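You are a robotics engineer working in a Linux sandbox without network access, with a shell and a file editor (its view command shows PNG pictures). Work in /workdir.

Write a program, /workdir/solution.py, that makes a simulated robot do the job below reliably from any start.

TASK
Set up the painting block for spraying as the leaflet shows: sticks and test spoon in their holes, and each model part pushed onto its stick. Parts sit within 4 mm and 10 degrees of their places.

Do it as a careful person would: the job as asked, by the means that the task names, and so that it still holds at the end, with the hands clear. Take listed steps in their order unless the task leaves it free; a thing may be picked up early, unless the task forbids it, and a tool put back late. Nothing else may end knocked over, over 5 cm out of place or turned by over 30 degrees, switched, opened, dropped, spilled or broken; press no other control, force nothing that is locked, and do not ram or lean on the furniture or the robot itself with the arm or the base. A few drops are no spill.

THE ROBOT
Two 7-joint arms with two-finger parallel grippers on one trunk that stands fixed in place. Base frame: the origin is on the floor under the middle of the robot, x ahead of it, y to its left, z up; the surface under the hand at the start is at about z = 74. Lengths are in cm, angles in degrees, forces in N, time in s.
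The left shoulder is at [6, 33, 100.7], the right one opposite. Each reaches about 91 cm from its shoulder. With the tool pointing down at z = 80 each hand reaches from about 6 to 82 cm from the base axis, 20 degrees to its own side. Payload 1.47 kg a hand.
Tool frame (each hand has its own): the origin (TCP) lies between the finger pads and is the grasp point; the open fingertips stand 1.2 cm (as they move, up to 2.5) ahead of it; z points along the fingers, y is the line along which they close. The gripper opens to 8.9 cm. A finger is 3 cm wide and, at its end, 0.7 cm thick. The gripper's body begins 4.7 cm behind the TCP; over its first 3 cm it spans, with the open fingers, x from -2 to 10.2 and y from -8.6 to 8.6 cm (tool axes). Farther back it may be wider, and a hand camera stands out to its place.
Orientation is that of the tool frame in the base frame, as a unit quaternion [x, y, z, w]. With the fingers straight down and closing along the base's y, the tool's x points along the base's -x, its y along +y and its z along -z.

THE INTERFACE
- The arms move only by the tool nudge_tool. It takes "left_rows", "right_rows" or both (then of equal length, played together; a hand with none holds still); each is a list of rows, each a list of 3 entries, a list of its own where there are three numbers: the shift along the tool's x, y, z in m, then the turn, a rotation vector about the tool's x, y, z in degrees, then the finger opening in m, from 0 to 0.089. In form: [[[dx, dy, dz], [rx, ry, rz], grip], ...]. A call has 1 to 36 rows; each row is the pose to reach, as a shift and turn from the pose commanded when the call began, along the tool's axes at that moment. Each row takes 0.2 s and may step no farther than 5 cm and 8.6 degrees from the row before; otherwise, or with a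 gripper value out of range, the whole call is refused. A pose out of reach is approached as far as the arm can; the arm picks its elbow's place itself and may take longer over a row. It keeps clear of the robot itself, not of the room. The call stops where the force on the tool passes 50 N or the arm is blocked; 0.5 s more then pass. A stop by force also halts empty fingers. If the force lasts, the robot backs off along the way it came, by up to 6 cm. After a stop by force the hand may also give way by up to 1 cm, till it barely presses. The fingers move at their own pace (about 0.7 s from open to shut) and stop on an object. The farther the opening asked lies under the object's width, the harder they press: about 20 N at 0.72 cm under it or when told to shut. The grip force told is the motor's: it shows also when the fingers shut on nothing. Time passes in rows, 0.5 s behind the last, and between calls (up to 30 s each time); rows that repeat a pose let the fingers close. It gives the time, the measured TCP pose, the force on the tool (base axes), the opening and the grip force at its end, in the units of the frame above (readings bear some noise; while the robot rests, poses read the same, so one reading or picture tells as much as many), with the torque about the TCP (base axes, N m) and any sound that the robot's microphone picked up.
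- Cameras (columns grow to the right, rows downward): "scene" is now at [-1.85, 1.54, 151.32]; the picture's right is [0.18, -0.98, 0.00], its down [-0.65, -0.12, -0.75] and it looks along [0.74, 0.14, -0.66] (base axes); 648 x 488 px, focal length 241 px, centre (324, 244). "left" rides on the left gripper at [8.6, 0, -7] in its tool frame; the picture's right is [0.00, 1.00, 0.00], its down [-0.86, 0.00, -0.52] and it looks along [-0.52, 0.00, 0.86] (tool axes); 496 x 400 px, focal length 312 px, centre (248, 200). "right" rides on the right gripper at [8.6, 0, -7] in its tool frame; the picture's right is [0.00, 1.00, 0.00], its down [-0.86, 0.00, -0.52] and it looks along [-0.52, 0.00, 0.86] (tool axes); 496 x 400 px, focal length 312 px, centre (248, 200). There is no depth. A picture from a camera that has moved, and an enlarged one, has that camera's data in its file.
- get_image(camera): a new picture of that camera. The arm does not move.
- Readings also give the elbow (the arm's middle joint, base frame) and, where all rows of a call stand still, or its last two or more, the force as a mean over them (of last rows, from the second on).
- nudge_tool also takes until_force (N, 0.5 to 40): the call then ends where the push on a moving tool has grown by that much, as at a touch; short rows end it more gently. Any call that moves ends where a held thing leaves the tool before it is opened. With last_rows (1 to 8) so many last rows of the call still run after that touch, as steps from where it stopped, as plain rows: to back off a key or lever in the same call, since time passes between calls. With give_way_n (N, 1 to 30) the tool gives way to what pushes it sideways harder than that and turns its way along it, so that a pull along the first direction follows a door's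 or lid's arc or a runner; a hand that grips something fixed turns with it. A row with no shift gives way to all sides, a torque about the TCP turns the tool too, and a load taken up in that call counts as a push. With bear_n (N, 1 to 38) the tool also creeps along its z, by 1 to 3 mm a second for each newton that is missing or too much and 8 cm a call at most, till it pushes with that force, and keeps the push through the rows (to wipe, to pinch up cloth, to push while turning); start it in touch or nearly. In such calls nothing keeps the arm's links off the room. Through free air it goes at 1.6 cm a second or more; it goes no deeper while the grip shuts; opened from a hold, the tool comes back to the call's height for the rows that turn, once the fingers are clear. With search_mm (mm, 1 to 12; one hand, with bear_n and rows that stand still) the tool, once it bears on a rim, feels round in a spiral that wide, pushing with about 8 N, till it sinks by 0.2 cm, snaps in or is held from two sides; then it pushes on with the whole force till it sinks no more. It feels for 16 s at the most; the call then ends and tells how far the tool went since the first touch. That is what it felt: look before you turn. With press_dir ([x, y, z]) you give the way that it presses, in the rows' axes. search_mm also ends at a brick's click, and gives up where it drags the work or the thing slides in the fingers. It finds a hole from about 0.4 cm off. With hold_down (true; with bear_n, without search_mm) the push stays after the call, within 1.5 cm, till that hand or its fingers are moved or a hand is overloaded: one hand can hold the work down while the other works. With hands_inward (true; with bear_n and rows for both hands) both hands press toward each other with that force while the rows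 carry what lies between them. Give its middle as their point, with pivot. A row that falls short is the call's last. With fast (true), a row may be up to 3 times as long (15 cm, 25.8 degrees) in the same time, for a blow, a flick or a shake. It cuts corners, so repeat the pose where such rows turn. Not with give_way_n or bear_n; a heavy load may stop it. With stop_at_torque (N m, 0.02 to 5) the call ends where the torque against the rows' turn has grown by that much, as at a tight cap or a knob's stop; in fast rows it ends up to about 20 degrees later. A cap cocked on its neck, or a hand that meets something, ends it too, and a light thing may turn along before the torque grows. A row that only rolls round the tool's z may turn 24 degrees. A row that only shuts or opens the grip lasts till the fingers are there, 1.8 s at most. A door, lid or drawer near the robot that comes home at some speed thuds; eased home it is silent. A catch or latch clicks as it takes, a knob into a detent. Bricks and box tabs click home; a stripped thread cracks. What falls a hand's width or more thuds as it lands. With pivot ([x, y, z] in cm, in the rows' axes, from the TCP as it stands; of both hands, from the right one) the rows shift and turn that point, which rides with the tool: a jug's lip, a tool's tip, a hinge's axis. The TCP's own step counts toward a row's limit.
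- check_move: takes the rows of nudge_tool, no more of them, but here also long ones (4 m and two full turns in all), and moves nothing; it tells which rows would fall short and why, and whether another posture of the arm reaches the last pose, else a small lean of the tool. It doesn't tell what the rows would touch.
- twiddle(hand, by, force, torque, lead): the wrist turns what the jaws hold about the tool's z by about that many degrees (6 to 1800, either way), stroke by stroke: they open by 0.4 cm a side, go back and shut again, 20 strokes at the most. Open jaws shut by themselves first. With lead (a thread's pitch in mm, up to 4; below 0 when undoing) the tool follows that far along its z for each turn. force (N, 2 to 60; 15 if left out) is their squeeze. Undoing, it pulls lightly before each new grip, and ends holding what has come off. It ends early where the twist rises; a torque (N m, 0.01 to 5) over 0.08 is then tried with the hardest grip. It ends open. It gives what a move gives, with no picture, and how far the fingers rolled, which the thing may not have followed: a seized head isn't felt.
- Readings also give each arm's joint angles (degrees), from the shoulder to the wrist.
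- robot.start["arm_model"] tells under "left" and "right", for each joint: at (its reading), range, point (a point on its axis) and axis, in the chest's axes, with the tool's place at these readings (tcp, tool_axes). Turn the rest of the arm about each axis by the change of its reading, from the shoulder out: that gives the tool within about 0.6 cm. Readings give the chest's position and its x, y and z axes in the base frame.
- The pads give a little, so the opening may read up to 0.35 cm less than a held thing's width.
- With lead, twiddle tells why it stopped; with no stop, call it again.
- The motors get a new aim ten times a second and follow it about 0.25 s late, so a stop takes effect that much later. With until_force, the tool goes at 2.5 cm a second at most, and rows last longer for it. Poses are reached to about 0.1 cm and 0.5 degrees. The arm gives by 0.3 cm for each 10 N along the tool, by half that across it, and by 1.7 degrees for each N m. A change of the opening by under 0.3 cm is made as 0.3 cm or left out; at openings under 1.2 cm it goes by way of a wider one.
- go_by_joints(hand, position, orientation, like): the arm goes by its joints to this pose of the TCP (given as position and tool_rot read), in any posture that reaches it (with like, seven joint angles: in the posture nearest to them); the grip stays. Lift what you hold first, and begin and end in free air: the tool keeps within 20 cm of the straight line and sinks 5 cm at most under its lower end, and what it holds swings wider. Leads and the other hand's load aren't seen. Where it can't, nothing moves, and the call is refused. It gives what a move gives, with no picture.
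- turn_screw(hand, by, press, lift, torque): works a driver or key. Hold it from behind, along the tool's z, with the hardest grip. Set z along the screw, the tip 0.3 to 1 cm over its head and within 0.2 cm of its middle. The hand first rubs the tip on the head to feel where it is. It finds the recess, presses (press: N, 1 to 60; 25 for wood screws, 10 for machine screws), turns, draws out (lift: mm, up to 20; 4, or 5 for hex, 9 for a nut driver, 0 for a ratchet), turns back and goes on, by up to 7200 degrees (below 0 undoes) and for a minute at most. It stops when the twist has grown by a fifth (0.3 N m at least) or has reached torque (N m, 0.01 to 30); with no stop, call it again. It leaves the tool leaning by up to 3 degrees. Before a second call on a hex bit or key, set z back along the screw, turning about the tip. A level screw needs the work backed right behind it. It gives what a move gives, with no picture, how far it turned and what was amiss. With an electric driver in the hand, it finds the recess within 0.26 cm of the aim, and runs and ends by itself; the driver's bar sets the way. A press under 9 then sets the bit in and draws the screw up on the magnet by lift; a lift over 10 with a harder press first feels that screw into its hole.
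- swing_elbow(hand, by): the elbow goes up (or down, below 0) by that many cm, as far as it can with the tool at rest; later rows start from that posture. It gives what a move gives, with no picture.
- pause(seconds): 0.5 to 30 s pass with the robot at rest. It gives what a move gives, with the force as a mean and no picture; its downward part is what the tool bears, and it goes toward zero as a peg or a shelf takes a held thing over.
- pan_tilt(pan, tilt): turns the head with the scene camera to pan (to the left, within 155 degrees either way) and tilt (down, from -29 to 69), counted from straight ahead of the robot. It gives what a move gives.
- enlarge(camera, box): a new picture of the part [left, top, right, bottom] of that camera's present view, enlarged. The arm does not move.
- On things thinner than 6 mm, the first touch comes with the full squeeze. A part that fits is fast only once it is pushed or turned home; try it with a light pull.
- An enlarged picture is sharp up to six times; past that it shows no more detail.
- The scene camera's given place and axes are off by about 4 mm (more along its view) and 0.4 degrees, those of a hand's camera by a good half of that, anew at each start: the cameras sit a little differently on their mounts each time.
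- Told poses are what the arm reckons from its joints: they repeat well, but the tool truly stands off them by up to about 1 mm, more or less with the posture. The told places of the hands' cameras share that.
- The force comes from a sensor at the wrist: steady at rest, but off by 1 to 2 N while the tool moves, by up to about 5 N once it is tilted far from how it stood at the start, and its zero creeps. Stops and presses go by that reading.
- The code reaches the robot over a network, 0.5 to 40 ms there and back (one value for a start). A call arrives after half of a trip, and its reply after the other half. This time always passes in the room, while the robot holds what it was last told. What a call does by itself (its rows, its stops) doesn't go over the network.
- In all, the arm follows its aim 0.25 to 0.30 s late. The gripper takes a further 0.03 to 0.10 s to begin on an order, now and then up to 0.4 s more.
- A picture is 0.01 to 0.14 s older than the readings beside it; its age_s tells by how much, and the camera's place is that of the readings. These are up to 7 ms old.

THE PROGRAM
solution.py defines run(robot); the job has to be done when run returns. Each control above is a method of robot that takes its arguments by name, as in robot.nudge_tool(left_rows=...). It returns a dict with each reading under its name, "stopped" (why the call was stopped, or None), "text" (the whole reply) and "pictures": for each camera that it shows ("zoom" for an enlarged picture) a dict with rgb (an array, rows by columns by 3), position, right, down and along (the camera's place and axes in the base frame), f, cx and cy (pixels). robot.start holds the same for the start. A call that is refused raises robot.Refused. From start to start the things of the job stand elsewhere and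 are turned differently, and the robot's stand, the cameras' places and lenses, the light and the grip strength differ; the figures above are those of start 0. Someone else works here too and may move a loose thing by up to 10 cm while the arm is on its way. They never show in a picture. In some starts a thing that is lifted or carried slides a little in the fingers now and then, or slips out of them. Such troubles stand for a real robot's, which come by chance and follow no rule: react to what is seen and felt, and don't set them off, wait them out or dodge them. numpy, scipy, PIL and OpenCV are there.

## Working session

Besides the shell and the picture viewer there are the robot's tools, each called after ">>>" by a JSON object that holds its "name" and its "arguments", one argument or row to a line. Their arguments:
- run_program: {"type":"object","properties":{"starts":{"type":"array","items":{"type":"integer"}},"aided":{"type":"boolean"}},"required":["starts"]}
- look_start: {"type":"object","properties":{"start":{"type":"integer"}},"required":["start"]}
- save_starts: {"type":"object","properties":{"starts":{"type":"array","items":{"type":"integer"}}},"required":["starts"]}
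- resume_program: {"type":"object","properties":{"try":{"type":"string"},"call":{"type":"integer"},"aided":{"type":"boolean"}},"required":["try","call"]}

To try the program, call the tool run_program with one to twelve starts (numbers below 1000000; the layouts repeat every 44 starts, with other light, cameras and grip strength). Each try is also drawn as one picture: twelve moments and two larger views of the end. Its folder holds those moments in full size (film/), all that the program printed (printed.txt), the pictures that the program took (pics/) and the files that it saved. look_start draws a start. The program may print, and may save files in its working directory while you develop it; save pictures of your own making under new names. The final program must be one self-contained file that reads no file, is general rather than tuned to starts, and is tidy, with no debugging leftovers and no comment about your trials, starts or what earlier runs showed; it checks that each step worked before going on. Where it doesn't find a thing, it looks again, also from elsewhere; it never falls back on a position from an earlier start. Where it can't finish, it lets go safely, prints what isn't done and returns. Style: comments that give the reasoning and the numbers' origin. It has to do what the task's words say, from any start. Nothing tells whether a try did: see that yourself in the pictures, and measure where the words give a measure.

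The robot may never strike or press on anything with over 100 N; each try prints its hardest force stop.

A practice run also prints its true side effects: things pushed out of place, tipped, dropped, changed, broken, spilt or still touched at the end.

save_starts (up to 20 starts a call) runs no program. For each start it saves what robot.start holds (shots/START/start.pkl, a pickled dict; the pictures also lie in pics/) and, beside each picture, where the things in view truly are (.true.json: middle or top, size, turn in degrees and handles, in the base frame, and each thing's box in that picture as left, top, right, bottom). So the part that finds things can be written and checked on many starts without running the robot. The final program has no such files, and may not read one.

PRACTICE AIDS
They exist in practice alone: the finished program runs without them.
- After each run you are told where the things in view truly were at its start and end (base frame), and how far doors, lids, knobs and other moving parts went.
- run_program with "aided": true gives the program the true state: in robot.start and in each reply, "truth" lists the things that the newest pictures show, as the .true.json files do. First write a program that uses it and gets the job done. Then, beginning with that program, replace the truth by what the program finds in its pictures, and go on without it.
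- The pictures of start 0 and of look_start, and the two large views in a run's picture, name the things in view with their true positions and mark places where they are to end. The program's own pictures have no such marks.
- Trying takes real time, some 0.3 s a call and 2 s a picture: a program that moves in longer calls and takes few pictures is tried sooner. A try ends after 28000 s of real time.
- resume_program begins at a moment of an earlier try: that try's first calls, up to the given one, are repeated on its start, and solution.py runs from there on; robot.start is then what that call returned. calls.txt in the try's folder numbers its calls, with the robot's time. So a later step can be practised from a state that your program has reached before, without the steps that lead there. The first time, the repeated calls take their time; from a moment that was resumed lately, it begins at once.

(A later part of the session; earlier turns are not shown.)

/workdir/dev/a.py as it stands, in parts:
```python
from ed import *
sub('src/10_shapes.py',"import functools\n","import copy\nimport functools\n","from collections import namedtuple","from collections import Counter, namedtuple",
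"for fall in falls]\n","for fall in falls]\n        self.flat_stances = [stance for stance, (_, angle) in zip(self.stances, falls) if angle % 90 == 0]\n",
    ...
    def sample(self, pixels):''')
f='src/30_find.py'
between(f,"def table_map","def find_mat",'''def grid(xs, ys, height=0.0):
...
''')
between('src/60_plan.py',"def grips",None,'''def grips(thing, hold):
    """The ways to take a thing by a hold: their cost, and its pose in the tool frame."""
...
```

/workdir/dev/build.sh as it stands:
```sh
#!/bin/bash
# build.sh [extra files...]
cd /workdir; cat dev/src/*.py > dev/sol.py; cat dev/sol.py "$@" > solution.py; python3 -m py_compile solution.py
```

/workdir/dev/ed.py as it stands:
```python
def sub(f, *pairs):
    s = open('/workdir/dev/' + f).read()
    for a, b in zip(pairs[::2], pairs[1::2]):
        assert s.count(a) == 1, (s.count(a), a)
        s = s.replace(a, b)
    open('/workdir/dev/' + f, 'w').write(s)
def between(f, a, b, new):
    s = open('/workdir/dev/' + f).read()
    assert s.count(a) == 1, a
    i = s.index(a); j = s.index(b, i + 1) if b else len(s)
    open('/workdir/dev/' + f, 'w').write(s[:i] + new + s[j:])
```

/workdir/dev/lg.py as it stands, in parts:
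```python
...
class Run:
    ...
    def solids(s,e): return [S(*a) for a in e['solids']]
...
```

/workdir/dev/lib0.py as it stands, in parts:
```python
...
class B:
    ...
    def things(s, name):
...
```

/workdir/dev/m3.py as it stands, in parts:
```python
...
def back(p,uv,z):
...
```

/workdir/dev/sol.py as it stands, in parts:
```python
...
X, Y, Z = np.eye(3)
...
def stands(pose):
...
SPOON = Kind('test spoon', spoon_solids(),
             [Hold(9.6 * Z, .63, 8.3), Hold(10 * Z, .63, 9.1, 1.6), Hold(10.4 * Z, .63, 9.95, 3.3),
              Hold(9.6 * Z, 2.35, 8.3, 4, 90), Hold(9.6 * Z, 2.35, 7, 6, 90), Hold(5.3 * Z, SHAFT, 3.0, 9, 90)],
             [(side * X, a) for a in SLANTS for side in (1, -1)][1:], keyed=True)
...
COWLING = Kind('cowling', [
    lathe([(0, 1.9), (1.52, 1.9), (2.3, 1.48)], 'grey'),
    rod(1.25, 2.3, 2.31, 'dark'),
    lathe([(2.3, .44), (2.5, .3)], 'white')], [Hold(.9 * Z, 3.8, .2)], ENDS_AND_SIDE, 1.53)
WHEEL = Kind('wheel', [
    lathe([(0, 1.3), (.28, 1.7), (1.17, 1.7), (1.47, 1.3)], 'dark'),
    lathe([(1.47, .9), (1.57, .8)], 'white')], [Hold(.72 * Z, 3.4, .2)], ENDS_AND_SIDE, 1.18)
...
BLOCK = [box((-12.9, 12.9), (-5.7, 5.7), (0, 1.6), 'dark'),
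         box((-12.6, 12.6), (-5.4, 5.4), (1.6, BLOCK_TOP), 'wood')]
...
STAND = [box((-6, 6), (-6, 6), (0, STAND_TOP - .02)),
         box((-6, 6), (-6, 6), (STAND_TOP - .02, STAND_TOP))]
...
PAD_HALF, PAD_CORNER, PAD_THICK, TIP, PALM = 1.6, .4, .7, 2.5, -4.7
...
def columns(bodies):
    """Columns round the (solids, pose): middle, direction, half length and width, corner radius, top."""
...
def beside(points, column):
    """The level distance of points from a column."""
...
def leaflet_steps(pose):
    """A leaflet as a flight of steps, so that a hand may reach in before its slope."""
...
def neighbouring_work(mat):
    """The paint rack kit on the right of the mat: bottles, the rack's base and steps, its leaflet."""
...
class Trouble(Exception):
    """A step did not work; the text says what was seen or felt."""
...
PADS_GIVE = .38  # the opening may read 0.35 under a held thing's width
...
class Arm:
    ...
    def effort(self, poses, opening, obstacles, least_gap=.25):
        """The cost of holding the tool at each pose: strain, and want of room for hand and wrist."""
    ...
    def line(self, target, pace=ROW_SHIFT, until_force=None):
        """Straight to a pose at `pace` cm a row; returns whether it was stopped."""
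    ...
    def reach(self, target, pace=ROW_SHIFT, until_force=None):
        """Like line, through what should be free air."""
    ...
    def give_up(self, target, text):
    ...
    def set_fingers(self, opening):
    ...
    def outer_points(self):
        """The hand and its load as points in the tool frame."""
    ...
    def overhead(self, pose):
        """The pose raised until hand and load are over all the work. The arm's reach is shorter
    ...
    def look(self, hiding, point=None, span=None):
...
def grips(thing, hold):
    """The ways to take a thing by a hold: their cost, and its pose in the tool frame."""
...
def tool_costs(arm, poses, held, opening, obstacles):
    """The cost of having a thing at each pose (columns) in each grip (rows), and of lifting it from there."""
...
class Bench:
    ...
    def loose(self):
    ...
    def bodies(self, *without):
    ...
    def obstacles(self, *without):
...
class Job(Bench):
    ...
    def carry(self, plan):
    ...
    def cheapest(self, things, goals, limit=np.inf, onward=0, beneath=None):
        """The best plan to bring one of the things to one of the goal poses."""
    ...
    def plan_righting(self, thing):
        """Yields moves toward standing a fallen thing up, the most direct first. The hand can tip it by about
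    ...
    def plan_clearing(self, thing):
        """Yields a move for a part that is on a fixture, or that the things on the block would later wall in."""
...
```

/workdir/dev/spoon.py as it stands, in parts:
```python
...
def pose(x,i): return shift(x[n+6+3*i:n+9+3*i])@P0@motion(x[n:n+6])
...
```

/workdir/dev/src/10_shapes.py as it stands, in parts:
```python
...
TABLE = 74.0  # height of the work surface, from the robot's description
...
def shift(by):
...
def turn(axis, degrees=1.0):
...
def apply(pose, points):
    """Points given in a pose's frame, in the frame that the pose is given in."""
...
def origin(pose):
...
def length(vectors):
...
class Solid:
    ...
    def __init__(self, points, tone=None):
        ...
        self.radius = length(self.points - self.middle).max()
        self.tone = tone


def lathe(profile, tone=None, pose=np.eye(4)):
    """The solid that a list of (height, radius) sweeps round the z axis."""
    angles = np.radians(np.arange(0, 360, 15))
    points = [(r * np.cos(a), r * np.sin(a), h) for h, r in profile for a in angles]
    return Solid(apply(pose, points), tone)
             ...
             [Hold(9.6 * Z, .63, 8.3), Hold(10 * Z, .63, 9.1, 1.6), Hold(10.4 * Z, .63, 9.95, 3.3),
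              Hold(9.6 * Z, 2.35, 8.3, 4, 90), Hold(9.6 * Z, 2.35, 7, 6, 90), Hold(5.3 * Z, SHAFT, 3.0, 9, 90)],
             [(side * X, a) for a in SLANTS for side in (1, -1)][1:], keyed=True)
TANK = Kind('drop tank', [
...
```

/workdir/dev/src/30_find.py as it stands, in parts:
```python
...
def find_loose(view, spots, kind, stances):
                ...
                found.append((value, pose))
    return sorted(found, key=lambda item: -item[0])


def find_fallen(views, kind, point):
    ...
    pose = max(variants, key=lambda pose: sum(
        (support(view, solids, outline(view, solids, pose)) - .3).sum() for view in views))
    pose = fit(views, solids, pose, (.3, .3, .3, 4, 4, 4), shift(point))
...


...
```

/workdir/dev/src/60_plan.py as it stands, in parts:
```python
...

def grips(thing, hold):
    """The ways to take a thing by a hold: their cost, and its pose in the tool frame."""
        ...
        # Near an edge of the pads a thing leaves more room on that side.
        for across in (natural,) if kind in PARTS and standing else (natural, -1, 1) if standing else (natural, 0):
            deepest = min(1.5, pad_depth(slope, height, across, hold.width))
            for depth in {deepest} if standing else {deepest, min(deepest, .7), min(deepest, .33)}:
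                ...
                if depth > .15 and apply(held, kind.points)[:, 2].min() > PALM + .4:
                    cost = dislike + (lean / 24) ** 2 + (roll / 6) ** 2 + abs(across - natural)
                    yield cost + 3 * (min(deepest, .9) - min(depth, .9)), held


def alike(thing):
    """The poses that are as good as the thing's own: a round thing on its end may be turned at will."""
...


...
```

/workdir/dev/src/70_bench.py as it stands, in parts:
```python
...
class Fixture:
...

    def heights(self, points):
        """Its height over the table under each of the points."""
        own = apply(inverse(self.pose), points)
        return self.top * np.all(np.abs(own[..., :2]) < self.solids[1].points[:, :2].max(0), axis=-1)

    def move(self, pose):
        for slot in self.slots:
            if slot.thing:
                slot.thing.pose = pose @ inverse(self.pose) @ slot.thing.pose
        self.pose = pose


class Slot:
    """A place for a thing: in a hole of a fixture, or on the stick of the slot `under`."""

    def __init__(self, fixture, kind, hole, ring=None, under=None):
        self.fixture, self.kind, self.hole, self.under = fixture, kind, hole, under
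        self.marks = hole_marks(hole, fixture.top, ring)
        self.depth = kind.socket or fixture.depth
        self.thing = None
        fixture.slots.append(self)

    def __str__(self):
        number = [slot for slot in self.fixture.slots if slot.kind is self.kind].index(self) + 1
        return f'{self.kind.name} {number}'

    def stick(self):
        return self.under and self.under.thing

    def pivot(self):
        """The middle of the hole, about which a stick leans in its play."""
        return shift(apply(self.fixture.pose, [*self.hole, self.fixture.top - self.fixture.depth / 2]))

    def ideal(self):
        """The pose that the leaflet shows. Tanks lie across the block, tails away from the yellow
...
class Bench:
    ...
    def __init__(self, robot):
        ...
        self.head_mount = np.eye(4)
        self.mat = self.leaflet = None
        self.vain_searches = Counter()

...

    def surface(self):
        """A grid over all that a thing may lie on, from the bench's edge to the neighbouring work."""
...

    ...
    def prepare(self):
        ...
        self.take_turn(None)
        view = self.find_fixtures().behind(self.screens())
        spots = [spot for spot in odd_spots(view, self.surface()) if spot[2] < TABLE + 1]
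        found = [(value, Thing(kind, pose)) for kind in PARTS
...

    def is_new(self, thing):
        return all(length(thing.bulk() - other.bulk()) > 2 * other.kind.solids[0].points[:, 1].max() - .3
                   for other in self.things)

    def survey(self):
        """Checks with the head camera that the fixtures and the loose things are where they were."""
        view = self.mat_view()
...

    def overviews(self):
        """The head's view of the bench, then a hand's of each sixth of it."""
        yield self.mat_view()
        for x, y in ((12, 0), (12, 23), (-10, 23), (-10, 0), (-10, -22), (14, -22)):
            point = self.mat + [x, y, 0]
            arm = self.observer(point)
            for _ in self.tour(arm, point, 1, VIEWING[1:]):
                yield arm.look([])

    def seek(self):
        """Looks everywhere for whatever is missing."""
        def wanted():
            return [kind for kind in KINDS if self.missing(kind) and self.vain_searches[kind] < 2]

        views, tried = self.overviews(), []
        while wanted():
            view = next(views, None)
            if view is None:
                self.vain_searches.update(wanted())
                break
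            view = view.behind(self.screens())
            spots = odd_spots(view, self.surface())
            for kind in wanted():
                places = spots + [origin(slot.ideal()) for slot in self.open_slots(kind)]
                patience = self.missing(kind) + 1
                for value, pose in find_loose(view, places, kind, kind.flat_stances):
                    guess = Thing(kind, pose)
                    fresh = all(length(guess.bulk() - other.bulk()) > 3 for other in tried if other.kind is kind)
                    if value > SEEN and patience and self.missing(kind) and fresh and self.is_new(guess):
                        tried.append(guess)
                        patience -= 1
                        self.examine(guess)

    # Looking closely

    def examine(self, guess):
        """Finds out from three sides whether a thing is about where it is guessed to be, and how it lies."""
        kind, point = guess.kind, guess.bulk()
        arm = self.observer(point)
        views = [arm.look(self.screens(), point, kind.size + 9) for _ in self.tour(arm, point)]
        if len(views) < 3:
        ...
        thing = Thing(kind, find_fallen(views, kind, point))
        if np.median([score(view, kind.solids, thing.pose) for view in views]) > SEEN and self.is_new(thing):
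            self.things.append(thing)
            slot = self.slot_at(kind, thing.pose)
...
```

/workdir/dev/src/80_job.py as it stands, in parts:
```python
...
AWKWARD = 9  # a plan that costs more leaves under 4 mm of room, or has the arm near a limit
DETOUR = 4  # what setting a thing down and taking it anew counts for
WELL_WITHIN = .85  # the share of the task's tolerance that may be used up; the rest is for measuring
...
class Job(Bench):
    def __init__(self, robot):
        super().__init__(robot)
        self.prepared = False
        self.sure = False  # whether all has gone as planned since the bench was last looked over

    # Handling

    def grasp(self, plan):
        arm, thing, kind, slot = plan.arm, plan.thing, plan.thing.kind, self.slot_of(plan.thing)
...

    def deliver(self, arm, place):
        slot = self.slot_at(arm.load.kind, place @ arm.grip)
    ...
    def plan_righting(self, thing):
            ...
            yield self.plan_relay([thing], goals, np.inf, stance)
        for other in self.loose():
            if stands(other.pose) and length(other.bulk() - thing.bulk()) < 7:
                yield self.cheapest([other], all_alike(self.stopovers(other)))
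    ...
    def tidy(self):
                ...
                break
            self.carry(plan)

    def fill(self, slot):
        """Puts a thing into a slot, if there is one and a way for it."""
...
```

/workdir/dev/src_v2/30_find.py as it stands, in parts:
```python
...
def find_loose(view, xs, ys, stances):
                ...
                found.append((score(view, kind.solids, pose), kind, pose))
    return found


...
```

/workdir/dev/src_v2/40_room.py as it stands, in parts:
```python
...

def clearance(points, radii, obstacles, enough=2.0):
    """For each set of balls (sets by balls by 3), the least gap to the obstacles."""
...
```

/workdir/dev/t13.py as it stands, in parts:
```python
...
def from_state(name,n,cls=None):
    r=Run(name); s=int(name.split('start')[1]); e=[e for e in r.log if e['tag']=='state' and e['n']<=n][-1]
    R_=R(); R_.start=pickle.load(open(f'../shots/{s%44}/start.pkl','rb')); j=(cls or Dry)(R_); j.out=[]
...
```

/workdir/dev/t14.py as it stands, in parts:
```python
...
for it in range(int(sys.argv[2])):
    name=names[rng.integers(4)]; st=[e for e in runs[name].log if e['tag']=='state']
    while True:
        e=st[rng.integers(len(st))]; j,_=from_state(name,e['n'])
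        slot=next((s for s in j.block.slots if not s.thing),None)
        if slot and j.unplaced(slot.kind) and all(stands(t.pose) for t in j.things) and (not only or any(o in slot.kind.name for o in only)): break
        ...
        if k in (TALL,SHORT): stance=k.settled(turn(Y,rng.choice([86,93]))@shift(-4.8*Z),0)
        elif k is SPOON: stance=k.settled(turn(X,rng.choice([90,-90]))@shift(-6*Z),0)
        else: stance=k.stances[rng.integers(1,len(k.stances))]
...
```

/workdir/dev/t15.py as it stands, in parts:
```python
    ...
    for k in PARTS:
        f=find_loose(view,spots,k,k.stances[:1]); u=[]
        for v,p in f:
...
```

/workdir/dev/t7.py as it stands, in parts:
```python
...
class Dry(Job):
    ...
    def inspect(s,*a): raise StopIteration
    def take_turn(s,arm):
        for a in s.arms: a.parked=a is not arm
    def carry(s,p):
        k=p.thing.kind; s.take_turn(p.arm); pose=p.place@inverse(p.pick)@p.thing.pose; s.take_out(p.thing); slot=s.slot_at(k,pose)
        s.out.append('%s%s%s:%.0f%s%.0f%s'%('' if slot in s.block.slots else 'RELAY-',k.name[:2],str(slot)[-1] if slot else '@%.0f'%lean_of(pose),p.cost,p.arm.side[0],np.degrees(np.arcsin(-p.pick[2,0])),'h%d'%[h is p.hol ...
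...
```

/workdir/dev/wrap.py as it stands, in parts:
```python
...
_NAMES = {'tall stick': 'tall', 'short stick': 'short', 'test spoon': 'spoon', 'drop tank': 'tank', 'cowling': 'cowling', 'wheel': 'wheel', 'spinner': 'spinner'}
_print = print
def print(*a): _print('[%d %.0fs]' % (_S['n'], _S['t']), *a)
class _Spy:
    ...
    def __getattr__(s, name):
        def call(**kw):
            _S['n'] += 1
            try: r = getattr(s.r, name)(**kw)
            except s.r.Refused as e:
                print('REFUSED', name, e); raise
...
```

```bash
cd /workdir/dev && python3 - <<'E'
from ed import *
sub('src/30_find.py','- .3).sum() for view in views))','- .3).sum() for view in small))')
between('src/70_bench.py','    def is_new(','    def survey(','''    def is_new(self, thing):
        """Whether it is clear of all known things; only a part may have a stick's shaft inside it."""
        return all(solid.gap(apply(inverse(other.pose), thing.bulk())) > .3
                   for other in self.things for solid in other.kind.solids[:1 if thing.kind in PARTS else 2])

''')
sub('src/10_shapes.py','''        self.tone = tone

''','''        self.tone = tone

    def gap(self, point):
        """About how far outside it a point is."""
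        return (self.planes @ [*point, 1]).max()

''')
between('src/70_bench.py','    def overviews(','    # Looking closely','''    def overviews(self):
        """Yields views with an earlier one to compare them to, if any: the head's view of the bench,
        first for what has changed, then a hand's view of each sixth of it."""
        view = self.mat_view()
        yield view, self.first_view
        yield view, None
        for x, y in ((12, 0), (12, 23), (-10, 23), (-10, 0), (-10, -22), (14, -22)):
            point = self.mat + [x, y, 0]
            arm = self.observer(point)
            for _ in self.tour(arm, point, 1, VIEWING[1:]):
                yield arm.look([]), None

    def guesses(self, view, spots, kind):
        """Where a view suggests a kind of thing, the likeliest first. Only parts can stand outside a slot."""
        found = find_loose(view, spots, kind, kind.flat_stances[kind not in PARTS:])
        found += find_loose(view, [origin(slot.ideal()) for slot in self.open_slots(kind)], kind, kind.stances[:1])
        # Any straight edge passes for a shaft, so the bulk has to show by itself.
        return [Thing(kind, pose) for value, pose in sorted(found, key=lambda item: -item[0])
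                if value > SEEN and score(view, kind.solids[:1], pose) > .15]

    def seek(self):
        """Looks everywhere for whatever is missing."""
        def wanted():
            return [kind for kind in KINDS if self.missing(kind) and self.vain_searches[kind] < 2]

        views, tried = self.overviews(), []
        while wanted():
            view, earlier = next(views, (None, None))
            if view is None:
                self.vain_searches.update(wanted())
                break
            view = view.behind(self.screens())
            spots = odd_spots(view, self.surface(), earlier)
            for kind in wanted():
                patience = self.missing(kind) + 1
                for guess in self.guesses(view, spots, kind):
                    fresh = all(length(guess.bulk() - other.bulk()) > 3 for other in tried if other.kind is kind)
                    if patience and self.missing(kind) and fresh and self.is_new(guess):
                        tried.append(guess)
                        patience -= 1
                        self.examine(guess)

''')
sub('src/70_bench.py','''        if np.median([score(view, kind.solids, thing.pose) for view in views]) > SEEN and self.is_new(thing):
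''','''        seen = np.median([score(view, kind.solids, thing.pose) for view in views]) > SEEN
        if seen and kind.lowest(thing.pose) > TABLE - .4 and self.is_new(thing):
''','''        view = self.find_fixtures().behind(self.screens())
''','''        self.first_view = view = self.find_fixtures().behind(self.screens())
''','''self.mat = self.leaflet = None''','''self.mat = self.leaflet = self.first_view = None''')
sub('src/30_find.py','''    return sorted(found, key=lambda item: -item[0])
''','''    return found
''')
E
./build.sh; sed -i 's/f=find_loose(view,spots,k,k.stances\[:1\]); u=\[\]/f=sorted(find_loose(view,spots,k,k.stances[:1]),key=lambda a:-a[0]); u=[]/' t15.py
(OMP_NUM_THREADS=1 python3 t15.py 019_start0 019_start3 019_start5 019_start13 > /tmp/a.txt & OMP_NUM_THREADS=1 python3 t15.py 018_start1 018_start8 018_start10 018_start19 > /tmp/b.txt; wait); cat /tmp/a.txt /tmp/b.txt | cut -c1-130
```

```text
019_start0 100 [59.9 21.4 74. ]
  drop tank [('0.71', 71.0, 0.7), ('0.71', 51.4, 0.5)]
  cowling [('0.76', 51.1, 30.2), ('0.73', 77.5, -5.8), ('0.44', 47.1, 11.5), ('0.41', 54.8, -9.5)]
  wheel [('0.83', 47.4, 11.8), ('0.79', 55.3, -9.4)]
  spinner [('0.71', 63.0, -2.5), ('0.70', 47.9, 21.4), ('0.58', 80.5, 1.8), ('0.50', 78.2, -5.3), ('0.45', 51.9, 30.0)]
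019_start3 105 [59.7 15.8 74. ]
  drop tank [('0.79', 77.8, -12.6), ('0.77', 48.4, 1.6)]
  cowling [('0.74', 49.8, 10.9), ('0.72', 64.1, -3.2), ('0.45', 52.1, 16.4), ('0.45', 45.2, 17.8)]
  wheel [('0.84', 45.5, 18.2), ('0.84', 52.4, 16.7)]
  spinner [('0.71', 47.1, -10.3), ('0.63', 73.2, 12.0), ('0.51', 64.9, -2.7), ('0.47', 76.8, -12.0), ('0.47', 50.6, 10.8)]
019_start5 104 [70.1 21.  74. ]
  drop tank [('0.81', 79.9, -5.3), ('0.79', 72.6, 0.2)]
  cowling [('0.74', 61.2, 24.0), ('0.72', 64.2, 4.1), ('0.46', 61.8, 9.9), ('0.42', 52.6, 6.4)]
  wheel [('0.84', 53.0, 6.8), ('0.84', 62.3, 10.3)]
  spinner [('0.70', 58.4, -0.6), ('0.65', 54.3, 15.9), ('0.56', 81.6, -5.4), ('0.44', 65.1, 4.6), ('0.44', 71.5, -0.2)]
019_start13 105 [60.1 11.4 74. ]
  drop tank [('0.76', 59.3, -13.9), ('0.69', 73.1, -9.1), ('0.37', 42.7, -26.7)]
  cowling [('0.76', 44.6, -14.6), ('0.65', 75.4, 6.3), ('0.43', 47.8, 9.8), ('0.41', 73.3, -19.4)]
  wheel [('0.84', 48.1, 10.0), ('0.82', 74.0, -19.4)]
  spinner [('0.71', 45.1, -3.0), ('0.67', 62.9, -5.6), ('0.48', 45.2, -14.2), ('0.46', 76.3, 6.0), ('0.43', 74.8, -19.9)]
018_start1 103 [60.1 16.4 74. ]
  drop tank [('0.73', 71.5, -12.2), ('0.71', 80.8, -13.0)]
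  cowling [('0.75', 54.7, -8.8), ('0.72', 70.5, -4.2), ('0.48', 50.5, 24.0), ('0.40', 45.0, -12.5)]
  wheel [('0.85', 50.9, 24.2), ('0.83', 45.4, -12.4)]
  spinner [('0.71', 51.6, -1.3), ('0.71', 45.5, 6.0), ('0.52', 55.3, -8.3), ('0.47', 71.1, -4.7), ('0.39', 70.1, -15.0)]
018_start8 100 [59.9  6.2 74. ]
  drop tank [('0.77', 82.1, -22.6), ('0.76', 51.9, -2.1), ('0.35', 42.8, -31.9)]
  cowling [('0.75', 57.0, 13.1), ('0.74', 54.5, -15.6), ('0.42', 62.0, -17.2), ('0.41', 42.4, 5.6)]
  wheel [('0.82', 42.7, 5.8), ('0.81', 62.6, -17.2)]
  spinner [('0.70', 46.1, 26.1), ('0.68', 53.3, 21.0), ('0.50', 55.2, -15.2), ('0.46', 57.6, 13.7), ('0.44', 80.9, -13.8)]
018_start10 105 [64.7  0.8 74. ]
  drop tank [('0.74', 78.5, -22.2), ('0.70', 80.5, -7.3), ('0.23', 47.8, -36.2)]
  cowling [('0.76', 62.0, -29.2), ('0.74', 60.2, -21.4), ('0.44', 54.1, -3.1), ('0.44', 50.7, -12.9)]
  wheel [('0.82', 54.6, -2.8), ('0.81', 51.2, -12.7)]
  spinner [('0.69', 53.1, 2.7), ('0.69', 67.9, -17.0), ('0.52', 62.7, -28.8), ('0.48', 60.9, -21.0)]
018_start19 104 [59.7 11.2 74. ]
  drop tank [('0.73', 68.1, -16.6), ('0.73', 73.8, 0.2)]
  cowling [('0.73', 46.3, 1.5), ('0.73', 74.4, 23.8), ('0.44', 44.5, 17.4), ('0.38', 60.4, -18.1)]
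  wheel [('0.84', 44.9, 17.3), ('0.83', 61.0, -18.0)]
  spinner [('0.73', 45.8, -8.5), ('0.69', 75.2, 16.0), ('0.46', 46.9, 2.0), ('0.46', 75.4, 23.6), ('0.44', 52.5, 39.5)]
```

```bash
cd /workdir/dev && python3 - <<'E'
from ed import *
sub('src/60_plan.py','''        for across in (natural,) if kind in PARTS and standing else (natural, -1, 1) if standing else (natural, 0):
''','''        for across in (natural, -1, 1) if standing else (natural, 0, -1.2, 1.2):
''','''(roll / 6) ** 2 + abs(across - natural)
''','''(roll / 6) ** 2 + abs(across - natural)
                    cost += 6 * (kind in PARTS and across not in (natural, 0))  # a wide thing may twist out
''')
E
./build.sh; cat > t22.py <<'E'
# the no-plan cases
from t13 import *
CASES=(('019_start3',222,COWLING,(56.6,8.6)),('019_start3',610,WHEEL,(54.6,28.6)),('019_start5',434,SPOON,(67.8,21.6)),('019_start0',425,COWLING,(68.3,11.5)))
def case(i):
    name,n,k,at=CASES[i]; j,r=from_state(name,n); t=min([t for t in j.loose() if t.kind is k],key=lambda t:length(origin(t.pose)[:2]-at)); return j,t
if __name__=='__main__':
  for i in range(4):
    j,t=case(i); t0=time.time(); obs=np.array(j.obstacles(t))
    print(CASES[i][:2],t.kind.name,np.round(origin(t.pose),1),'gap %.2f'%beside(apply(t.pose,t.kind.points)[:,None],obs[obs[:,6]>t.kind.lowest(t.pose)+.5].T).min())
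    for _ in range(4):
        pl=next((p for p in (j.plan_clearing(t) if stands(t.pose) else j.plan_righting(t)) if p.arm),None)
        if not pl: break
        j.carry(pl)
    print('   ',j.out,'liftable %.1f'%j.cheapest([t],alike(t)).cost,'t %.0f'%(time.time()-t0),flush=True)
E
OMP_NUM_THREADS=1 python3 t22.py
```

```text
('019_start3', 222) cowling [56.7  8.6 75.9] gap 0.25
    ['RELAY-co@25:18l40'] liftable 0.0 t 4
('019_start3', 610) wheel [54.6 28.6 74. ] gap 1.50
    [] liftable 12.5 t 5
('019_start5', 434) test spoon [67.8 21.6 74.3] gap 1.11
    ['RELAY-wh@0:0l0'] liftable inf t 5
('019_start0', 425) cowling [68.3 11.5 77.6] gap -1.09
    [] liftable inf t 6
```

```bash
cd /workdir/dev && cat > /tmp/q.py <<'E'
import sys; sys.path.insert(0,'/workdir/dev')
from t22 import *
np.set_printoptions(precision=2,suppress=True)
j,t=case(2); print(t.pose, t.kind.lowest(t.pose)); print(inverse(j.block.pose)@t.pose)
for h in t.kind.holds:
    g=list(grips(t,h)); print(h,len(g))
    if g:
        held=np.array([x[1] for x in g])
        for a in j.arms:
            print('  ',a.side,[np.isfinite(tool_costs(a,t.pose[None],held,h.width+.7,o)).sum() for o in (j.obstacles(t),columns([(BLOCK[:2],j.block.pose)]),columns([(STAND[:2],j.stand.pose)]))])
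j,t=case(3); print(inverse(j.block.pose)@t.pose,[str(s) for s in j.block.slots if s.thing])
E
OMP_NUM_THREADS=1 python3 /tmp/q.py
```

```text
[[ 0.94 -0.34 -0.02 67.84]
 [-0.02  0.01 -1.   21.63]
 [ 0.34  0.94  0.   74.31]
 [ 0.    0.    0.    1.  ]] 74.0
[[ 0.06 -0.03  1.   -2.03]
 [ 0.94 -0.34 -0.07 -7.22]
 [ 0.34  0.94  0.    0.29]
 [ 0.    0.    0.    1.  ]]
Hold(point=array([0. , 0. , 9.6]), width=0.63, floor=8.3, cost=0, spin=0) 0
Hold(point=array([ 0.,  0., 10.]), width=0.63, floor=9.1, cost=1.6, spin=0) 0
Hold(point=array([ 0. ,  0. , 10.4]), width=0.63, floor=9.95, cost=3.3, spin=0) 0
Hold(point=array([0. , 0. , 9.6]), width=2.35, floor=8.3, cost=4, spin=90) 0
Hold(point=array([0. , 0. , 9.6]), width=2.35, floor=7, cost=6, spin=90) 0
Hold(point=array([0. , 0. , 5.3]), width=0.6, floor=3.0, cost=9, spin=90) 0
[[-0.25  0.97 -0.   -9.57]
 [-0.97 -0.25  0.   -1.06]
 [ 0.    0.    1.    3.62]
 [ 0.    0.    0.    1.  ]] ['tall stick 1', 'tall stick 2', 'tall stick 3', 'tall stick 4', 'drop tank 1', 'cowling 1', 'drop tank 2']
```

```bash
cd /workdir/dev && python3 - <<'E'
from ed import *
between('src/60_plan.py','def grips(','def alike(','''def unrolled(thing):
    """The turn about its length that levels a fallen tank or spoon. Both are round where they are
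    taken, so it doesn't matter to the fingers how they have rolled."""
    x, y, z = thing.pose[2, :3]
    if stands(thing.pose) or not thing.kind.keyed:
        return np.eye(4)
    return turn(X, -np.degrees(np.arctan2(y, z))) if thing.kind is TANK else turn(Z, -np.degrees(np.arctan2(x, y)))


def grips(thing, hold):
    """The ways to take a thing by a hold: their cost, and its pose in the tool frame."""
    kind, standing = thing.kind, stands(thing.pose)
    if kind is SPOON and not standing and hold.width > SHAFT:
        return  # the bowl's rim lies too flat on the table
    spins = (0,) if kind.on_end(thing.pose) else (0, 180)
    rolls = (0, -6, 6, -11, 11) if kind is TANK and not hold.spin else (0,)
    floor = hold.floor if standing else kind.lowest(thing.pose) + .05
    height = apply(np.eye(4) if standing else thing.pose, hold.point)[2] - floor
    dislike = hold.cost if standing or hold.width > SHAFT else 12  # a shaft on the table leaves the pads little
    level = unrolled(thing)
    for spin, tilt, roll in itertools.product(spins, TILTS if standing else range(0, 360, 6), rolls):
        attitude = level @ turn(Z, spin + hold.spin) @ turn(X, roll) @ turn(Y, -tilt) @ DOWN
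        slope = -(attitude if standing else thing.pose @ attitude)[2, :3]
        lean = np.degrees(np.arccos(np.clip(slope[2], -1, 1)))
        if lean > STEEPEST or abs(slope[1]) > .25:
            continue
        natural = (PAD_HALF - PAD_CORNER) * np.clip(slope[0] / .57, -1, 1)  # toward the lower corner
        # Near an edge of the pads a thing leaves more room on that side, but a part may twist out.
        for across in (natural, -1, 1) if standing else (natural, 0, -1.2, 1.2):
            cost = dislike + (lean / 24) ** 2 + (roll / 6) ** 2 + abs(across - natural)
            cost += 6 * (kind in PARTS and across not in (natural, 0))
            deepest = min(1.5, pad_depth(slope, height, across, hold.width))
            for depth in {deepest} if standing else {deepest, min(deepest, .7), min(deepest, .33)}:
                held = inverse(shift(hold.point) @ attitude @ shift([-across, 0, depth - fingertip(hold.width)]))
                if depth > .15 and apply(held, kind.points)[:, 2].min() > PALM + .4:
                    yield cost + 3 * (min(deepest, .9) - min(depth, .9)), held


''')
sub('src/10_shapes.py','''              Hold(9.6 * Z, 2.35, 8.3, 4, 90), Hold(9.6 * Z, 2.35, 7, 6, 90), Hold(5.3 * Z, SHAFT, 3.0, 9, 90)],''',
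'''              Hold(9.6 * Z, 2.35, 8.3, 4, 90), Hold(9.6 * Z, 2.35, 7, 6, 90),
              Hold(5.3 * Z, SHAFT, 3.0, 9, 90), BY_FOOT._replace(spin=90)],''')
sub('src/80_job.py','''                self.sure = False
        if not''','''                self.sure = False
                self.troubles += 1
            if self.troubles > MOST_TROUBLES:
                raise Trouble('too much has gone wrong')
        if not''','''        self.prepared = False
''','''        self.prepared, self.troubles = False, 0
''','''DETOUR = 4 ''','''MOST_TROUBLES = 34  # two for each thing
DETOUR = 4 ''')
sub('wrap.py','''            _S['n'] += 1
''','''            _S['n'] += 1
            if _tm.time() - _T0 > _CAP: raise RuntimeError('time cap')
''','''_print = print
''','''_print = print; _T0 = _tm.time(); _CAP = 3900
''')
sub('t14.py',"stance=k.settled(turn(X,rng.choice([90,-90]))@shift(-6*Z),0)","stance=k.settled([turn(X,90)@turn(Z,20),turn(X,90)@turn(Z,-20),turn(X,-90)][rng.integers(3)]@shift(-6*Z),0)")
E
./build.sh; OMP_NUM_THREADS=1 python3 t22.py;  (OMP_NUM_THREADS=1 timeout 500 python3 t14.py 31 12 spoon > /tmp/a.txt & OMP_NUM_THREADS=1 timeout 500 python3 t14.py 32 40 > /tmp/b.txt; wait); cat /tmp/a.txt /tmp/b.txt
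```

```text
('019_start3', 222) cowling [56.7  8.6 75.9] gap 0.25
    ['RELAY-co@25:18l40'] liftable 0.0 t 4
('019_start3', 610) wheel [54.6 28.6 74. ] gap 1.50
    [] liftable 12.5 t 5
('019_start5', 434) test spoon [67.8 21.6 74.3] gap 1.11
    ['RELAY-wh@0:0l0'] liftable inf t 5
('019_start0', 425) cowling [68.3 11.5 77.6] gap -1.09
    [] liftable inf t 5
FAIL 018_start10 329 test spoon [73. 16.] lean 90 gap 0.0 t4
OK   018_start19 68 tall stick [52. 45.] lean 93 gap 4.4 RELAY-ta4:14l-39h2 t1
OK   018_start1 396 spinner [69. 22.] lean 90 gap 1.4 RELAY-sp@25:10l18 t3
OK   018_start8 93 tall stick [55.  3.] lean 86 gap 2.8 RELAY-ta2:12r32h2 t2
OK   018_start8 222 cowling [55.  1.] lean 180 gap 6.5 RELAY-co@90:8r-54 RELAY-co@25:6r30 t9
OK   018_start8 317 short stick [61. 37.] lean 93 gap 4.1 RELAY-sh@90:23l-9h3 RELAY-sh1:10l-36h3 t16
OK   018_start8 369 short stick [63. 38.] lean 86 gap 1.8 RELAY-sh4:10l32h3 t2
OK   018_start10 460 wheel [52. 10.] lean 180 gap 4.3 RELAY-wh@90:10r-54 RELAY-wh@25:7r24 t12
OK   018_start10 106 tall stick [69. 34.] lean 86 gap 3.8 RELAY-ta@90:21l-8h2 RELAY-ta4:10l-36h2 t7
OK   018_start19 426 drop tank [ 49. -17.] lean 60 gap 4.5 RELAY-dr@14:15l-6h3 t4
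OK   018_start10 31 tall stick [76. 32.] lean 93 gap 3.6 RELAY-ta@90:26l-9h2 ta1:16r-36 t14
OK   018_start8 473 spinner [47.  7.] lean 108 gap 16.0 RELAY-sp@25:11l36 t5
OK   018_start8 394 wheel [59. -9.] lean 90 gap 3.3 RELAY-wh@90:14l-18 RELAY-wh@25:7l30 t40
OK   018_start19 271 drop tank [ 60. -14.] lean 150 gap 0.6 RELAY-dr@90:22r18h3 RELAY-dr@14:27l18h3 t9
OK   018_start1 104 tall stick [63. 25.] lean 93 gap 4.6 RELAY-ta1:11l-39h2 t2
OK   018_start19 94 tall stick [67. 32.] lean 93 gap 4.4 RELAY-ta@90:21l-3h2 RELAY-ta2:12l36h2 t5
OK   018_start10 510 wheel [57. -3.] lean 180 gap 4.5 RELAY-wh@90:9l-54 RELAY-wh@25:11l-30 t7
FAIL 018_start10 329 test spoon [55. 14.] lean 90 gap 0.2 t3
OK   018_start8 222 cowling [58. -5.] lean 180 gap 5.1 RELAY-co@90:8l-54 RELAY-co@25:7l30 t7
OK   018_start1 104 tall stick [56. 30.] lean 93 gap 1.2 RELAY-ta@90:25l-3h2 RELAY-ta1:10l-36h2 t8
OK   018_start1 345 short stick [42. 19.] lean 86 gap 5.4 RELAY-sh1:10r-32h3 t1
OK   018_start8 422 spinner [58. 14.] lean 108 gap 4.5 RELAY-sp@25:22r30 t3
FAIL 018_start8 447 wheel [ 72. -15.] lean 90 gap 1.9 t22
FAIL 018_start10 51 tall stick [78. 16.] lean 86 gap 4.5 t5
OK   018_start8 30 tall stick [58.  5.] lean 93 gap 1.6 RELAY-ta1:12r-39h2 t1
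OK   018_start8 68 tall stick [61. 17.] lean 93 gap 0.3 ta2:24r-39 t1
OK   018_start8 222 cowling [60. -5.] lean 180 gap 3.2 RELAY-co@90:8l-54 RELAY-co@25:7l30 t7
OK   018_start1 345 short stick [54. 19.] lean 93 gap 1.1 RELAY-sh@90:22r15h3 RELAY-sh2:11l-42h3 t14
OK   018_start1 79 tall stick [55. 23.] lean 86 gap 0.2 RELAY-ta@90:20l-4h2 RELAY-ta2:10l-36h2 t7
OK   018_start19 426 drop tank [56. -7.] lean 30 gap 0.7 RELAY-dr@14:17r-42h3 t29
OK   018_start1 410 spinner [45. -7.] lean 108 gap 1.3 RELAY-sp@108:19l24 RELAY-sp@25:9l30 t18
OK   018_start10 228 drop tank [ 78. -23.] lean 120 gap 5.1 RELAY-dr@60:11r-30h3 RELAY-dr@14:9r6h3 t5
FAIL 018_start8 247 test spoon [56. 28.] lean 90 gap 0.1 t3
OK   018_start8 93 tall stick [60.  8.] lean 86 gap 1.5 RELAY-ta2:14l-32h2 t1
OK   018_start1 28 tall stick [50. 29.] lean 86 gap 0.8 RELAY-ta@90:42r-34h3 RELAY-ta2:13l-36h2 t12
OK   018_start1 28 tall stick [55. 27.] lean 86 gap 1.5 ta1:27l-44 t1
OK   018_start19 144 tall stick [45. 33.] lean 93 gap 2.0 ta4:29r-51h1 t2
OK   018_start1 179 drop tank [ 68. -11.] lean 60 gap 2.1 RELAY-dr@14:15r36h3 t2
OK   018_start19 296 drop tank [ 52. -21.] lean 120 gap 1.3 RELAY-dr@120:17l24 RELAY-dr@60:10l24h3 RELAY-dr@14:9r18h3 t25
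OK   018_start10 248 drop tank [57. 11.] lean 30 gap 1.3 RELAY-dr@14:3l12 t4
FAIL 018_start10 356 short stick [61.  9.] lean 93 gap 0.4 t17
```

```bash
cd /workdir/dev && OMP_NUM_THREADS=1 python3 /tmp/q.py | sed -n 9,24p; sed -i 's/^    r=Run(name); s=int/    r=_runs.setdefault(name,None) or Run(name); _runs[name]=r; s=int/; s/^KB=/_runs={}\nKB=/' t13.py
```

```text
Hold(point=array([0. , 0. , 9.6]), width=0.63, floor=8.3, cost=0, spin=0) 0
Hold(point=array([ 0.,  0., 10.]), width=0.63, floor=9.1, cost=1.6, spin=0) 0
Hold(point=array([ 0. ,  0. , 10.4]), width=0.63, floor=9.95, cost=3.3, spin=0) 0
Hold(point=array([0. , 0. , 9.6]), width=2.35, floor=8.3, cost=4, spin=90) 0
Hold(point=array([0. , 0. , 9.6]), width=2.35, floor=7, cost=6, spin=90) 0
Hold(point=array([0. , 0. , 5.3]), width=0.6, floor=3.0, cost=9, spin=90) 68
   right [np.int64(0), np.int64(0), np.int64(10)]
   left [np.int64(0), np.int64(0), np.int64(52)]
Hold(point=array([0. , 0. , 1.6]), width=0.6, floor=1.6, cost=0, spin=90) 56
   right [np.int64(0), np.int64(0), np.int64(0)]
   left [np.int64(0), np.int64(0), np.int64(46)]
[[-0.25  0.97 -0.   -9.57]
 [-0.97 -0.25  0.   -1.06]
 [ 0.    0.    1.    3.62]
 [ 0.    0.    0.    1.  ]] ['tall stick 1', 'tall stick 2', 'tall stick 3', 'tall stick 4', 'drop tank 1', 'cowling 1', 'drop tank 2']
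```

```bash
cd /workdir/dev && python3 - <<'E'
from ed import *
s=open('src/60_plan.py').read()
s+='''

def plan_drags(arms, thing, ways, costs, obstacles):
    """The cheapest way for shut fingertips to press on the top of a thing's bulk and draw it along
    one of some level ways, each of which has its own cost."""
    points, best = apply(thing.pose, thing.kind.solids[0].points), NO_PLAN
    top = points[points[:, 2] > points[:, 2].max() - .05]
    tops = shift(np.vstack([top[::len(top) // 8 + 1], top.mean(0)]) + PAD_CORNER * Z)
    corner = PAD_HALF - PAD_CORNER
    touches = [turn(Y, -tilt) @ DOWN @ shift([-across, 0, PAD_CORNER - TIP]) for tilt in (-40, -20, 0, 20, 40)
               for across in ([np.sign(tilt) * corner] if tilt else np.linspace(-corner, corner, 7))]
    tools = (tops[:, None, None] @ turn(Z, np.arange(0, 360, 15))[:, None] @ touches).reshape(-1, 4, 4)
    tips = spread_over(tools, TIP * Z[None])[:, 0] - top.mean(0)
    for arm in arms:
        pressing = arm.effort(tools, 0, obstacles) / 4 + 20 * (1 + tools[:, 2, 2]) + length(tips)
        for way, extra in zip(ways, costs):
            # A round thing rolls only while it stays under the fingertips, so they begin far back.
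            cost = pressing + extra + 3 * np.maximum(tips @ way / length(way), -corner)
            for part in (1, .67, .33):
                able = cost < best.cost
                if able.any():
                    cost[able] += arm.effort(shift(part * way) @ tools[able], 0, obstacles) / 12
            if cost.min() < best.cost:
                best = Plan(cost.min(), arm, thing, None, 0, tools[cost.argmin()], shift(way) @ tools[cost.argmin()])
    return best
'''
open('src/60_plan.py','w').write(s)
between('src/70_bench.py','    def surface(','    def take_turn(','''    def heights(self, points):
        return sum(fixture.heights(points) for fixture in self.fixtures)

    def surface(self):
        """A grid over all that a thing may lie on, from the bench's edge to the neighbouring work."""
        points = grid(self.mat[0] + np.array([-21, 34]), self.mat[1] + np.array([-37, 40]))
        return points + self.heights(points)[..., None] * Z

    def free_spots(self, thing):
        """Places on the mat with room round them; first those that both arms reach with ease."""
        cells = np.mgrid[-13:11, -26:25].reshape(2, -1).T
        points = self.mat + np.pad(cells, ((0, 0), (0, 1)))
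        gap, room = surroundings(points, self.obstacles(thing) + self.obstacles_to_come(), TABLE)
        worth = np.where(gap > thing.kind.size / 2 + 1, room - length(points - HANDY) / 10, -np.inf)
        spots = []
        while np.isfinite(worth.max()) and len(spots) < 4:
            spots.append(points[worth.argmax()])
            worth[length(points - spots[-1]) < 7] = -np.inf
        return spots

    def ways_out(self, thing):
        """Shifts by which a thing could slide to more room without meeting another or falling off
        what it lies on, and how much each is worth."""
        ways = turn(Z, np.arange(0, 360, 15))[:, None, :3, 0] * np.arange(13)[:, None]
        points = np.linspace(apply(thing.pose, thing.kind.points[::4]), thing.middle(), 5).reshape(-1, 3)
        gap, room = surroundings(points + ways[:, :, None], self.obstacles(thing), thing.kind.lowest(thing.pose))
        gap, room, ends = gap.min(2), (room + np.minimum(gap, 3)).mean(2), thing.bulk() + 1.3 * ways
        free = (gap > min(gap[0, 0], .3) - .1) & (ends[..., 0] > self.mat[0] - 17)
        free &= self.heights(ends) == self.heights(thing.bulk())
        worth = (room - room[0, 0] - length(ways) / 8) * np.cumprod(free, 1)
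        best = np.flatnonzero(worth.max(1) > .5)
        return ways[best, worth[best].argmax(1)], worth[best].max(1)

''')
sub('src/40_room.py','''def clearance(''','''def surroundings(points, obstacles, level):
    """For points on a level: the gap to the nearest column that rises above it, and the room for
    a hand, to which tall columns count as nearer. More room than 6.5 is of no use."""
    obstacles = np.array([column for column in obstacles if column[6] > level + .5])
    gaps = beside(points[..., None, :], obstacles.T)
    return gaps.min(-1), np.minimum((gaps - np.minimum(obstacles[:, 6] - level, 14) / 4).min(-1), 6.5)


def clearance(''')
between('src/80_job.py','    def grasp(','    def deliver(','''    def approach(self, plan):
        """Brings the hand to just over a thing; returns the plan's first tool pose as the thing now stands."""
        arm, thing, kind, slot = plan.arm, plan.thing, plan.thing.kind, self.slot_of(plan.thing)
        tool = inverse(thing.pose) @ plan.pick

        def confirm(reach):
            self.locate(arm, thing, reach)
            if length(origin(thing.pose @ tool) - origin(plan.pick)) > 1:
                raise Trouble(f'the {kind.name} is not quite where it was')

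        self.take_turn(arm)
        arm.opening = plan.opening
        self.go_over(arm, plan.pick, kind.solids, thing.pose, self.screens(thing))
        if slot:
            self.check_fixture(arm, slot.fixture)
        confirm(1.6)
        arm.reach(arm.overhead(thing.pose @ tool))
        overlap = apply(thing.pose, kind.points)[:, 2].max() - apply(plan.pick, arm.outer_points())[:, 2].min()
        arm.reach(shift((max(overlap, 2.2) + 1) * Z) @ thing.pose @ tool, 2.5)
        confirm(.6)
        return thing.pose @ tool

    def grasp(self, plan):
        arm, thing, target = plan.arm, plan.thing, self.approach(plan)
        arm.line(target, .4, until_force=6)
        if length(origin(arm.pose) - origin(target)) > .35:
            arm.give_up(target, f'the fingers stopped short of the {thing.kind.name}')
        arm.set_fingers(0)
        width = arm.width
        if abs(width - plan.hold.width) > PADS_GIVE:
            arm.set_fingers(plan.opening)
            self.forget(thing)
            arm.give_up(target, f'the fingers closed to {width} cm instead of on the {thing.kind.name}')
        arm.load, arm.hold, arm.grip = thing, plan.hold, inverse(arm.pose) @ thing.pose
        self.take_out(thing)

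    def carry(self, plan):
        out = plan.thing.pose[:3, 2] if self.slot_of(plan.thing) else Z
        self.grasp(plan)
        plan.arm.reach(shift(STRAIGHT_LIFT * out) @ plan.arm.pose, 1.0)
        self.deliver(plan.arm, plan.place)

    def drag(self, plan):
        arm, thing, way = plan.arm, plan.thing, origin(plan.place) - origin(plan.pick)
        arm.line(shift(-.4 * Z) @ self.approach(plan), .2, until_force=3)
        touch = shift(-.12 * Z) @ arm.pose  # the arm gives that much under 4 N
        arm.line(touch)
        arm.line(shift(way) @ touch, .4, until_force=9)
        self.forget(thing)
        thing.pose = shift((origin(arm.pose) - origin(touch)) / 2) @ thing.pose  # it may have slid or rolled
        arm.reach(shift(STRAIGHT_LIFT * Z) @ arm.pose, 1.0)
        self.examine(thing)

''')
between('src/80_job.py','        for other in self.loose():\n            if stands(other.pose) and length','    # Steps','''        yield from self.plan_freeing(thing)

    def plan_clearing(self, thing):
        """Yields moves for a part that is on a fixture, or that the things on the block would later wall in."""
        now = self.cheapest([thing], alike(thing))
        later, = plan_moves(self.arms, [thing], alike(thing), self.obstacles(thing) + self.obstacles_to_come())
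        if not now.arm:
            yield from self.plan_freeing(thing)
        elif thing.pose[2, 3] > TABLE + 1 or later.cost > max(AWKWARD, now.cost + 5):
            yield self.cheapest([thing], all_alike(self.stopovers(thing)))

    def plan_freeing(self, thing):
        """Yields moves that give the fingers more room at a thing: of its neighbours, or by dragging it."""
        for other in self.loose():
            if stands(other.pose) and 0 < length(other.bulk() - thing.bulk()) < 7:
                yield self.cheapest([other], all_alike(self.stopovers(other)))
        ways, worth = self.ways_out(thing)
        yield plan_drags(self.arms, thing, ways, -2 * worth, self.obstacles(thing))

''')
sub('src/80_job.py','''                break
            self.carry(plan)
''','''                break
            (self.carry if plan.hold else self.drag)(plan)
''')
sub('t7.py','''    def carry(s,p):
''','''    def drag(s,p): s.carry(p)
    def carry(s,p):
        if not p.hold:
            w=origin(p.place)-origin(p.pick); s.out.append('DRAG%s:%.0f%s%.0f'%(np.round(w[:2],1),p.cost,p.arm.side[0],np.degrees(np.arcsin(-p.pick[2,0])))); p.thing.pose=shift(w)@p.thing.pose; return
''')
E
./build.sh; OMP_NUM_THREADS=1 python3 t22.py;  (OMP_NUM_THREADS=1 timeout 450 python3 t14.py 31 12 spoon > /tmp/a.txt & OMP_NUM_THREADS=1 timeout 450 python3 t14.py 32 40 > /tmp/b.txt; wait); cat /tmp/a.txt; grep "DRAG\|FAIL" /tmp/b.txt; wc -l /tmp/b.txt
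```

```text
('019_start3', 222) cowling [56.7  8.6 75.9] gap 0.25
    ['RELAY-co@25:18l40'] liftable 0.0 t 8
('019_start3', 610) wheel [54.6 28.6 74. ] gap 1.50
    [] liftable 12.5 t 10
('019_start5', 434) test spoon [67.8 21.6 74.3] gap 1.11
    ['RELAY-wh@0:0l0', 'DRAG[-5.7  5.7]:-9l-0', 'RELAY-te2:18l-36h5'] liftable 0.0 t 20
('019_start0', 425) cowling [68.3 11.5 77.6] gap -1.09
    ['DRAG[1.6 5.8]:-7l-0', 'RELAY-co@0:8l5'] liftable 0.0 t 30
FAIL 018_start10 329 test spoon [73. 16.] lean 90 gap 0.0 t11
FAIL 018_start10 329 test spoon [55. 14.] lean 90 gap 0.2 DRAG[-4.8 -1.3]:-2l-20 t21
OK   018_start8 447 wheel [ 72. -15.] lean 90 gap 1.9 DRAG[-1.6 -5.8]:-9r-20 RELAY-wh@90:11r-0 RELAY-wh@25:7r24 t93
FAIL 018_start10 51 tall stick [78. 16.] lean 86 gap 4.5 t16
28 /tmp/b.txt
```

```bash
cd /workdir/dev && python3 - <<'E'
from ed import *
sub('t14.py','''    name=names[rng.integers(4)]; st=[e for e in runs[name].log if e['tag']=='state']
    while True:
''','''    while True:
        name=names[rng.integers(4)]; st=[e for e in runs[name].log if e['tag']=='state']
''')
E
cat > t23.py <<'E'
# top view of failed falls
from t13 import *
ims=[]
def top(j,t):
    im=np.full((520,640,3),255,np.uint8); P=lambda p:np.int32(np.c_[320-8*(p[:,1]-j.mat[1]),300-8*(p[:,0]-j.mat[0])])
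    B=j.bodies(t)+[leaflet_steps(j.leaflet)]+neighbouring_work(j.mat)
    for S_,pose in B+[(t.kind.solids,t.pose)]:
        for s in S_:
            p=apply(pose,s.points); g=int(230-min(p[:,2].max()-TABLE,16)*13)
            cv2.fillConvexPoly(im,cv2.convexHull(P(p)),(255,0,0) if pose is t.pose else (g,g,g))
    return im
def failed(f):
    name,n,i,pose=pickle.load(open(f,'rb')); j,_=from_state(name,n); t=j.things[i]; j.take_out(t); t.pose=pose; return j,t
if __name__=='__main__':
    for f in sys.argv[1:]:
        j,t=failed(f); im=top(j,t); cv2.putText(im,f[5:]+' %d ways'%len(j.ways_out(t)[0]),(4,510),0,.6,(0,0,255),1); ims.append(im)
    sheet(ims,3)
E
rm -f /tmp/fail_*; (OMP_NUM_THREADS=1 timeout 540 python3 t14.py 31 30 spoon stick > /tmp/a.txt & OMP_NUM_THREADS=1 timeout 540 python3 t14.py 33 14 spoon > /tmp/b.txt; wait); grep -h "DRAG\|FAIL" /tmp/a.txt /tmp/b.txt; wc -l /tmp/a.txt /tmp/b.txt; python3 t23.py /tmp/fail_*
```

```text
OK   018_start8 30 tall stick [64. -2.] lean 93 gap 0.4 DRAG[-4.2 -4.2]:-10r-0 RELAY-ta2:12l-39h2 t17
OK   018_start8 260 test spoon [77. 16.] lean 90 gap 1.9 DRAG[-1.8  6.8]:-6l-0 RELAY-te1:18l-36h5 t7
FAIL 018_start8 260 test spoon [76. 23.] lean 90 gap 0.3 t13
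OK   018_start8 30 tall stick [64.  2.] lean 93 gap 0.1 DRAG[-4.5 -7.8]:-6r-0 ta1:16r-39 t18
FAIL 018_start8 260 test spoon [65. 16.] lean 90 gap 0.1 t7
FAIL 018_start10 302 test spoon [70. 15.] lean 90 gap 0.1 t8
OK   018_start8 247 test spoon [67. 19.] lean 90 gap 0.8 DRAG[-10.4  -6. ]:-9l-0 RELAY-te1:17l-36h5 t8
FAIL 018_start8 247 test spoon [53. 17.] lean 90 gap 3.6 RELAY-sp@0:1r-15 DRAG[-1.  -1.7]:-4l-0 t18
FAIL 018_start8 260 test spoon [74. 22.] lean 90 gap 0.8 DRAG[ 0.7 -0.7]:-2l-0 t16
OK   018_start10 329 test spoon [70. 19.] lean 90 gap 1.3 DRAG[8.5 8.5]:-11l-20 RELAY-te@90:34l-0h6 RELAY-te4:18l-36h5 t12
OK   018_start10 302 test spoon [58. 15.] lean 90 gap 0.4 DRAG[-7.8  4.5]:-13l-0 te1:21r-54h5 t10
FAIL 018_start1 229 test spoon [48. 25.] lean 90 gap 1.6 RELAY-wh@0:6l5 t17
OK   018_start10 329 test spoon [58. 20.] lean 90 gap 0.1 DRAG[-4.5 -7.8]:-10l-0 RELAY-te4:22l-42h5 t11
  30 /tmp/a.txt
  14 /tmp/b.txt
  44 total
```

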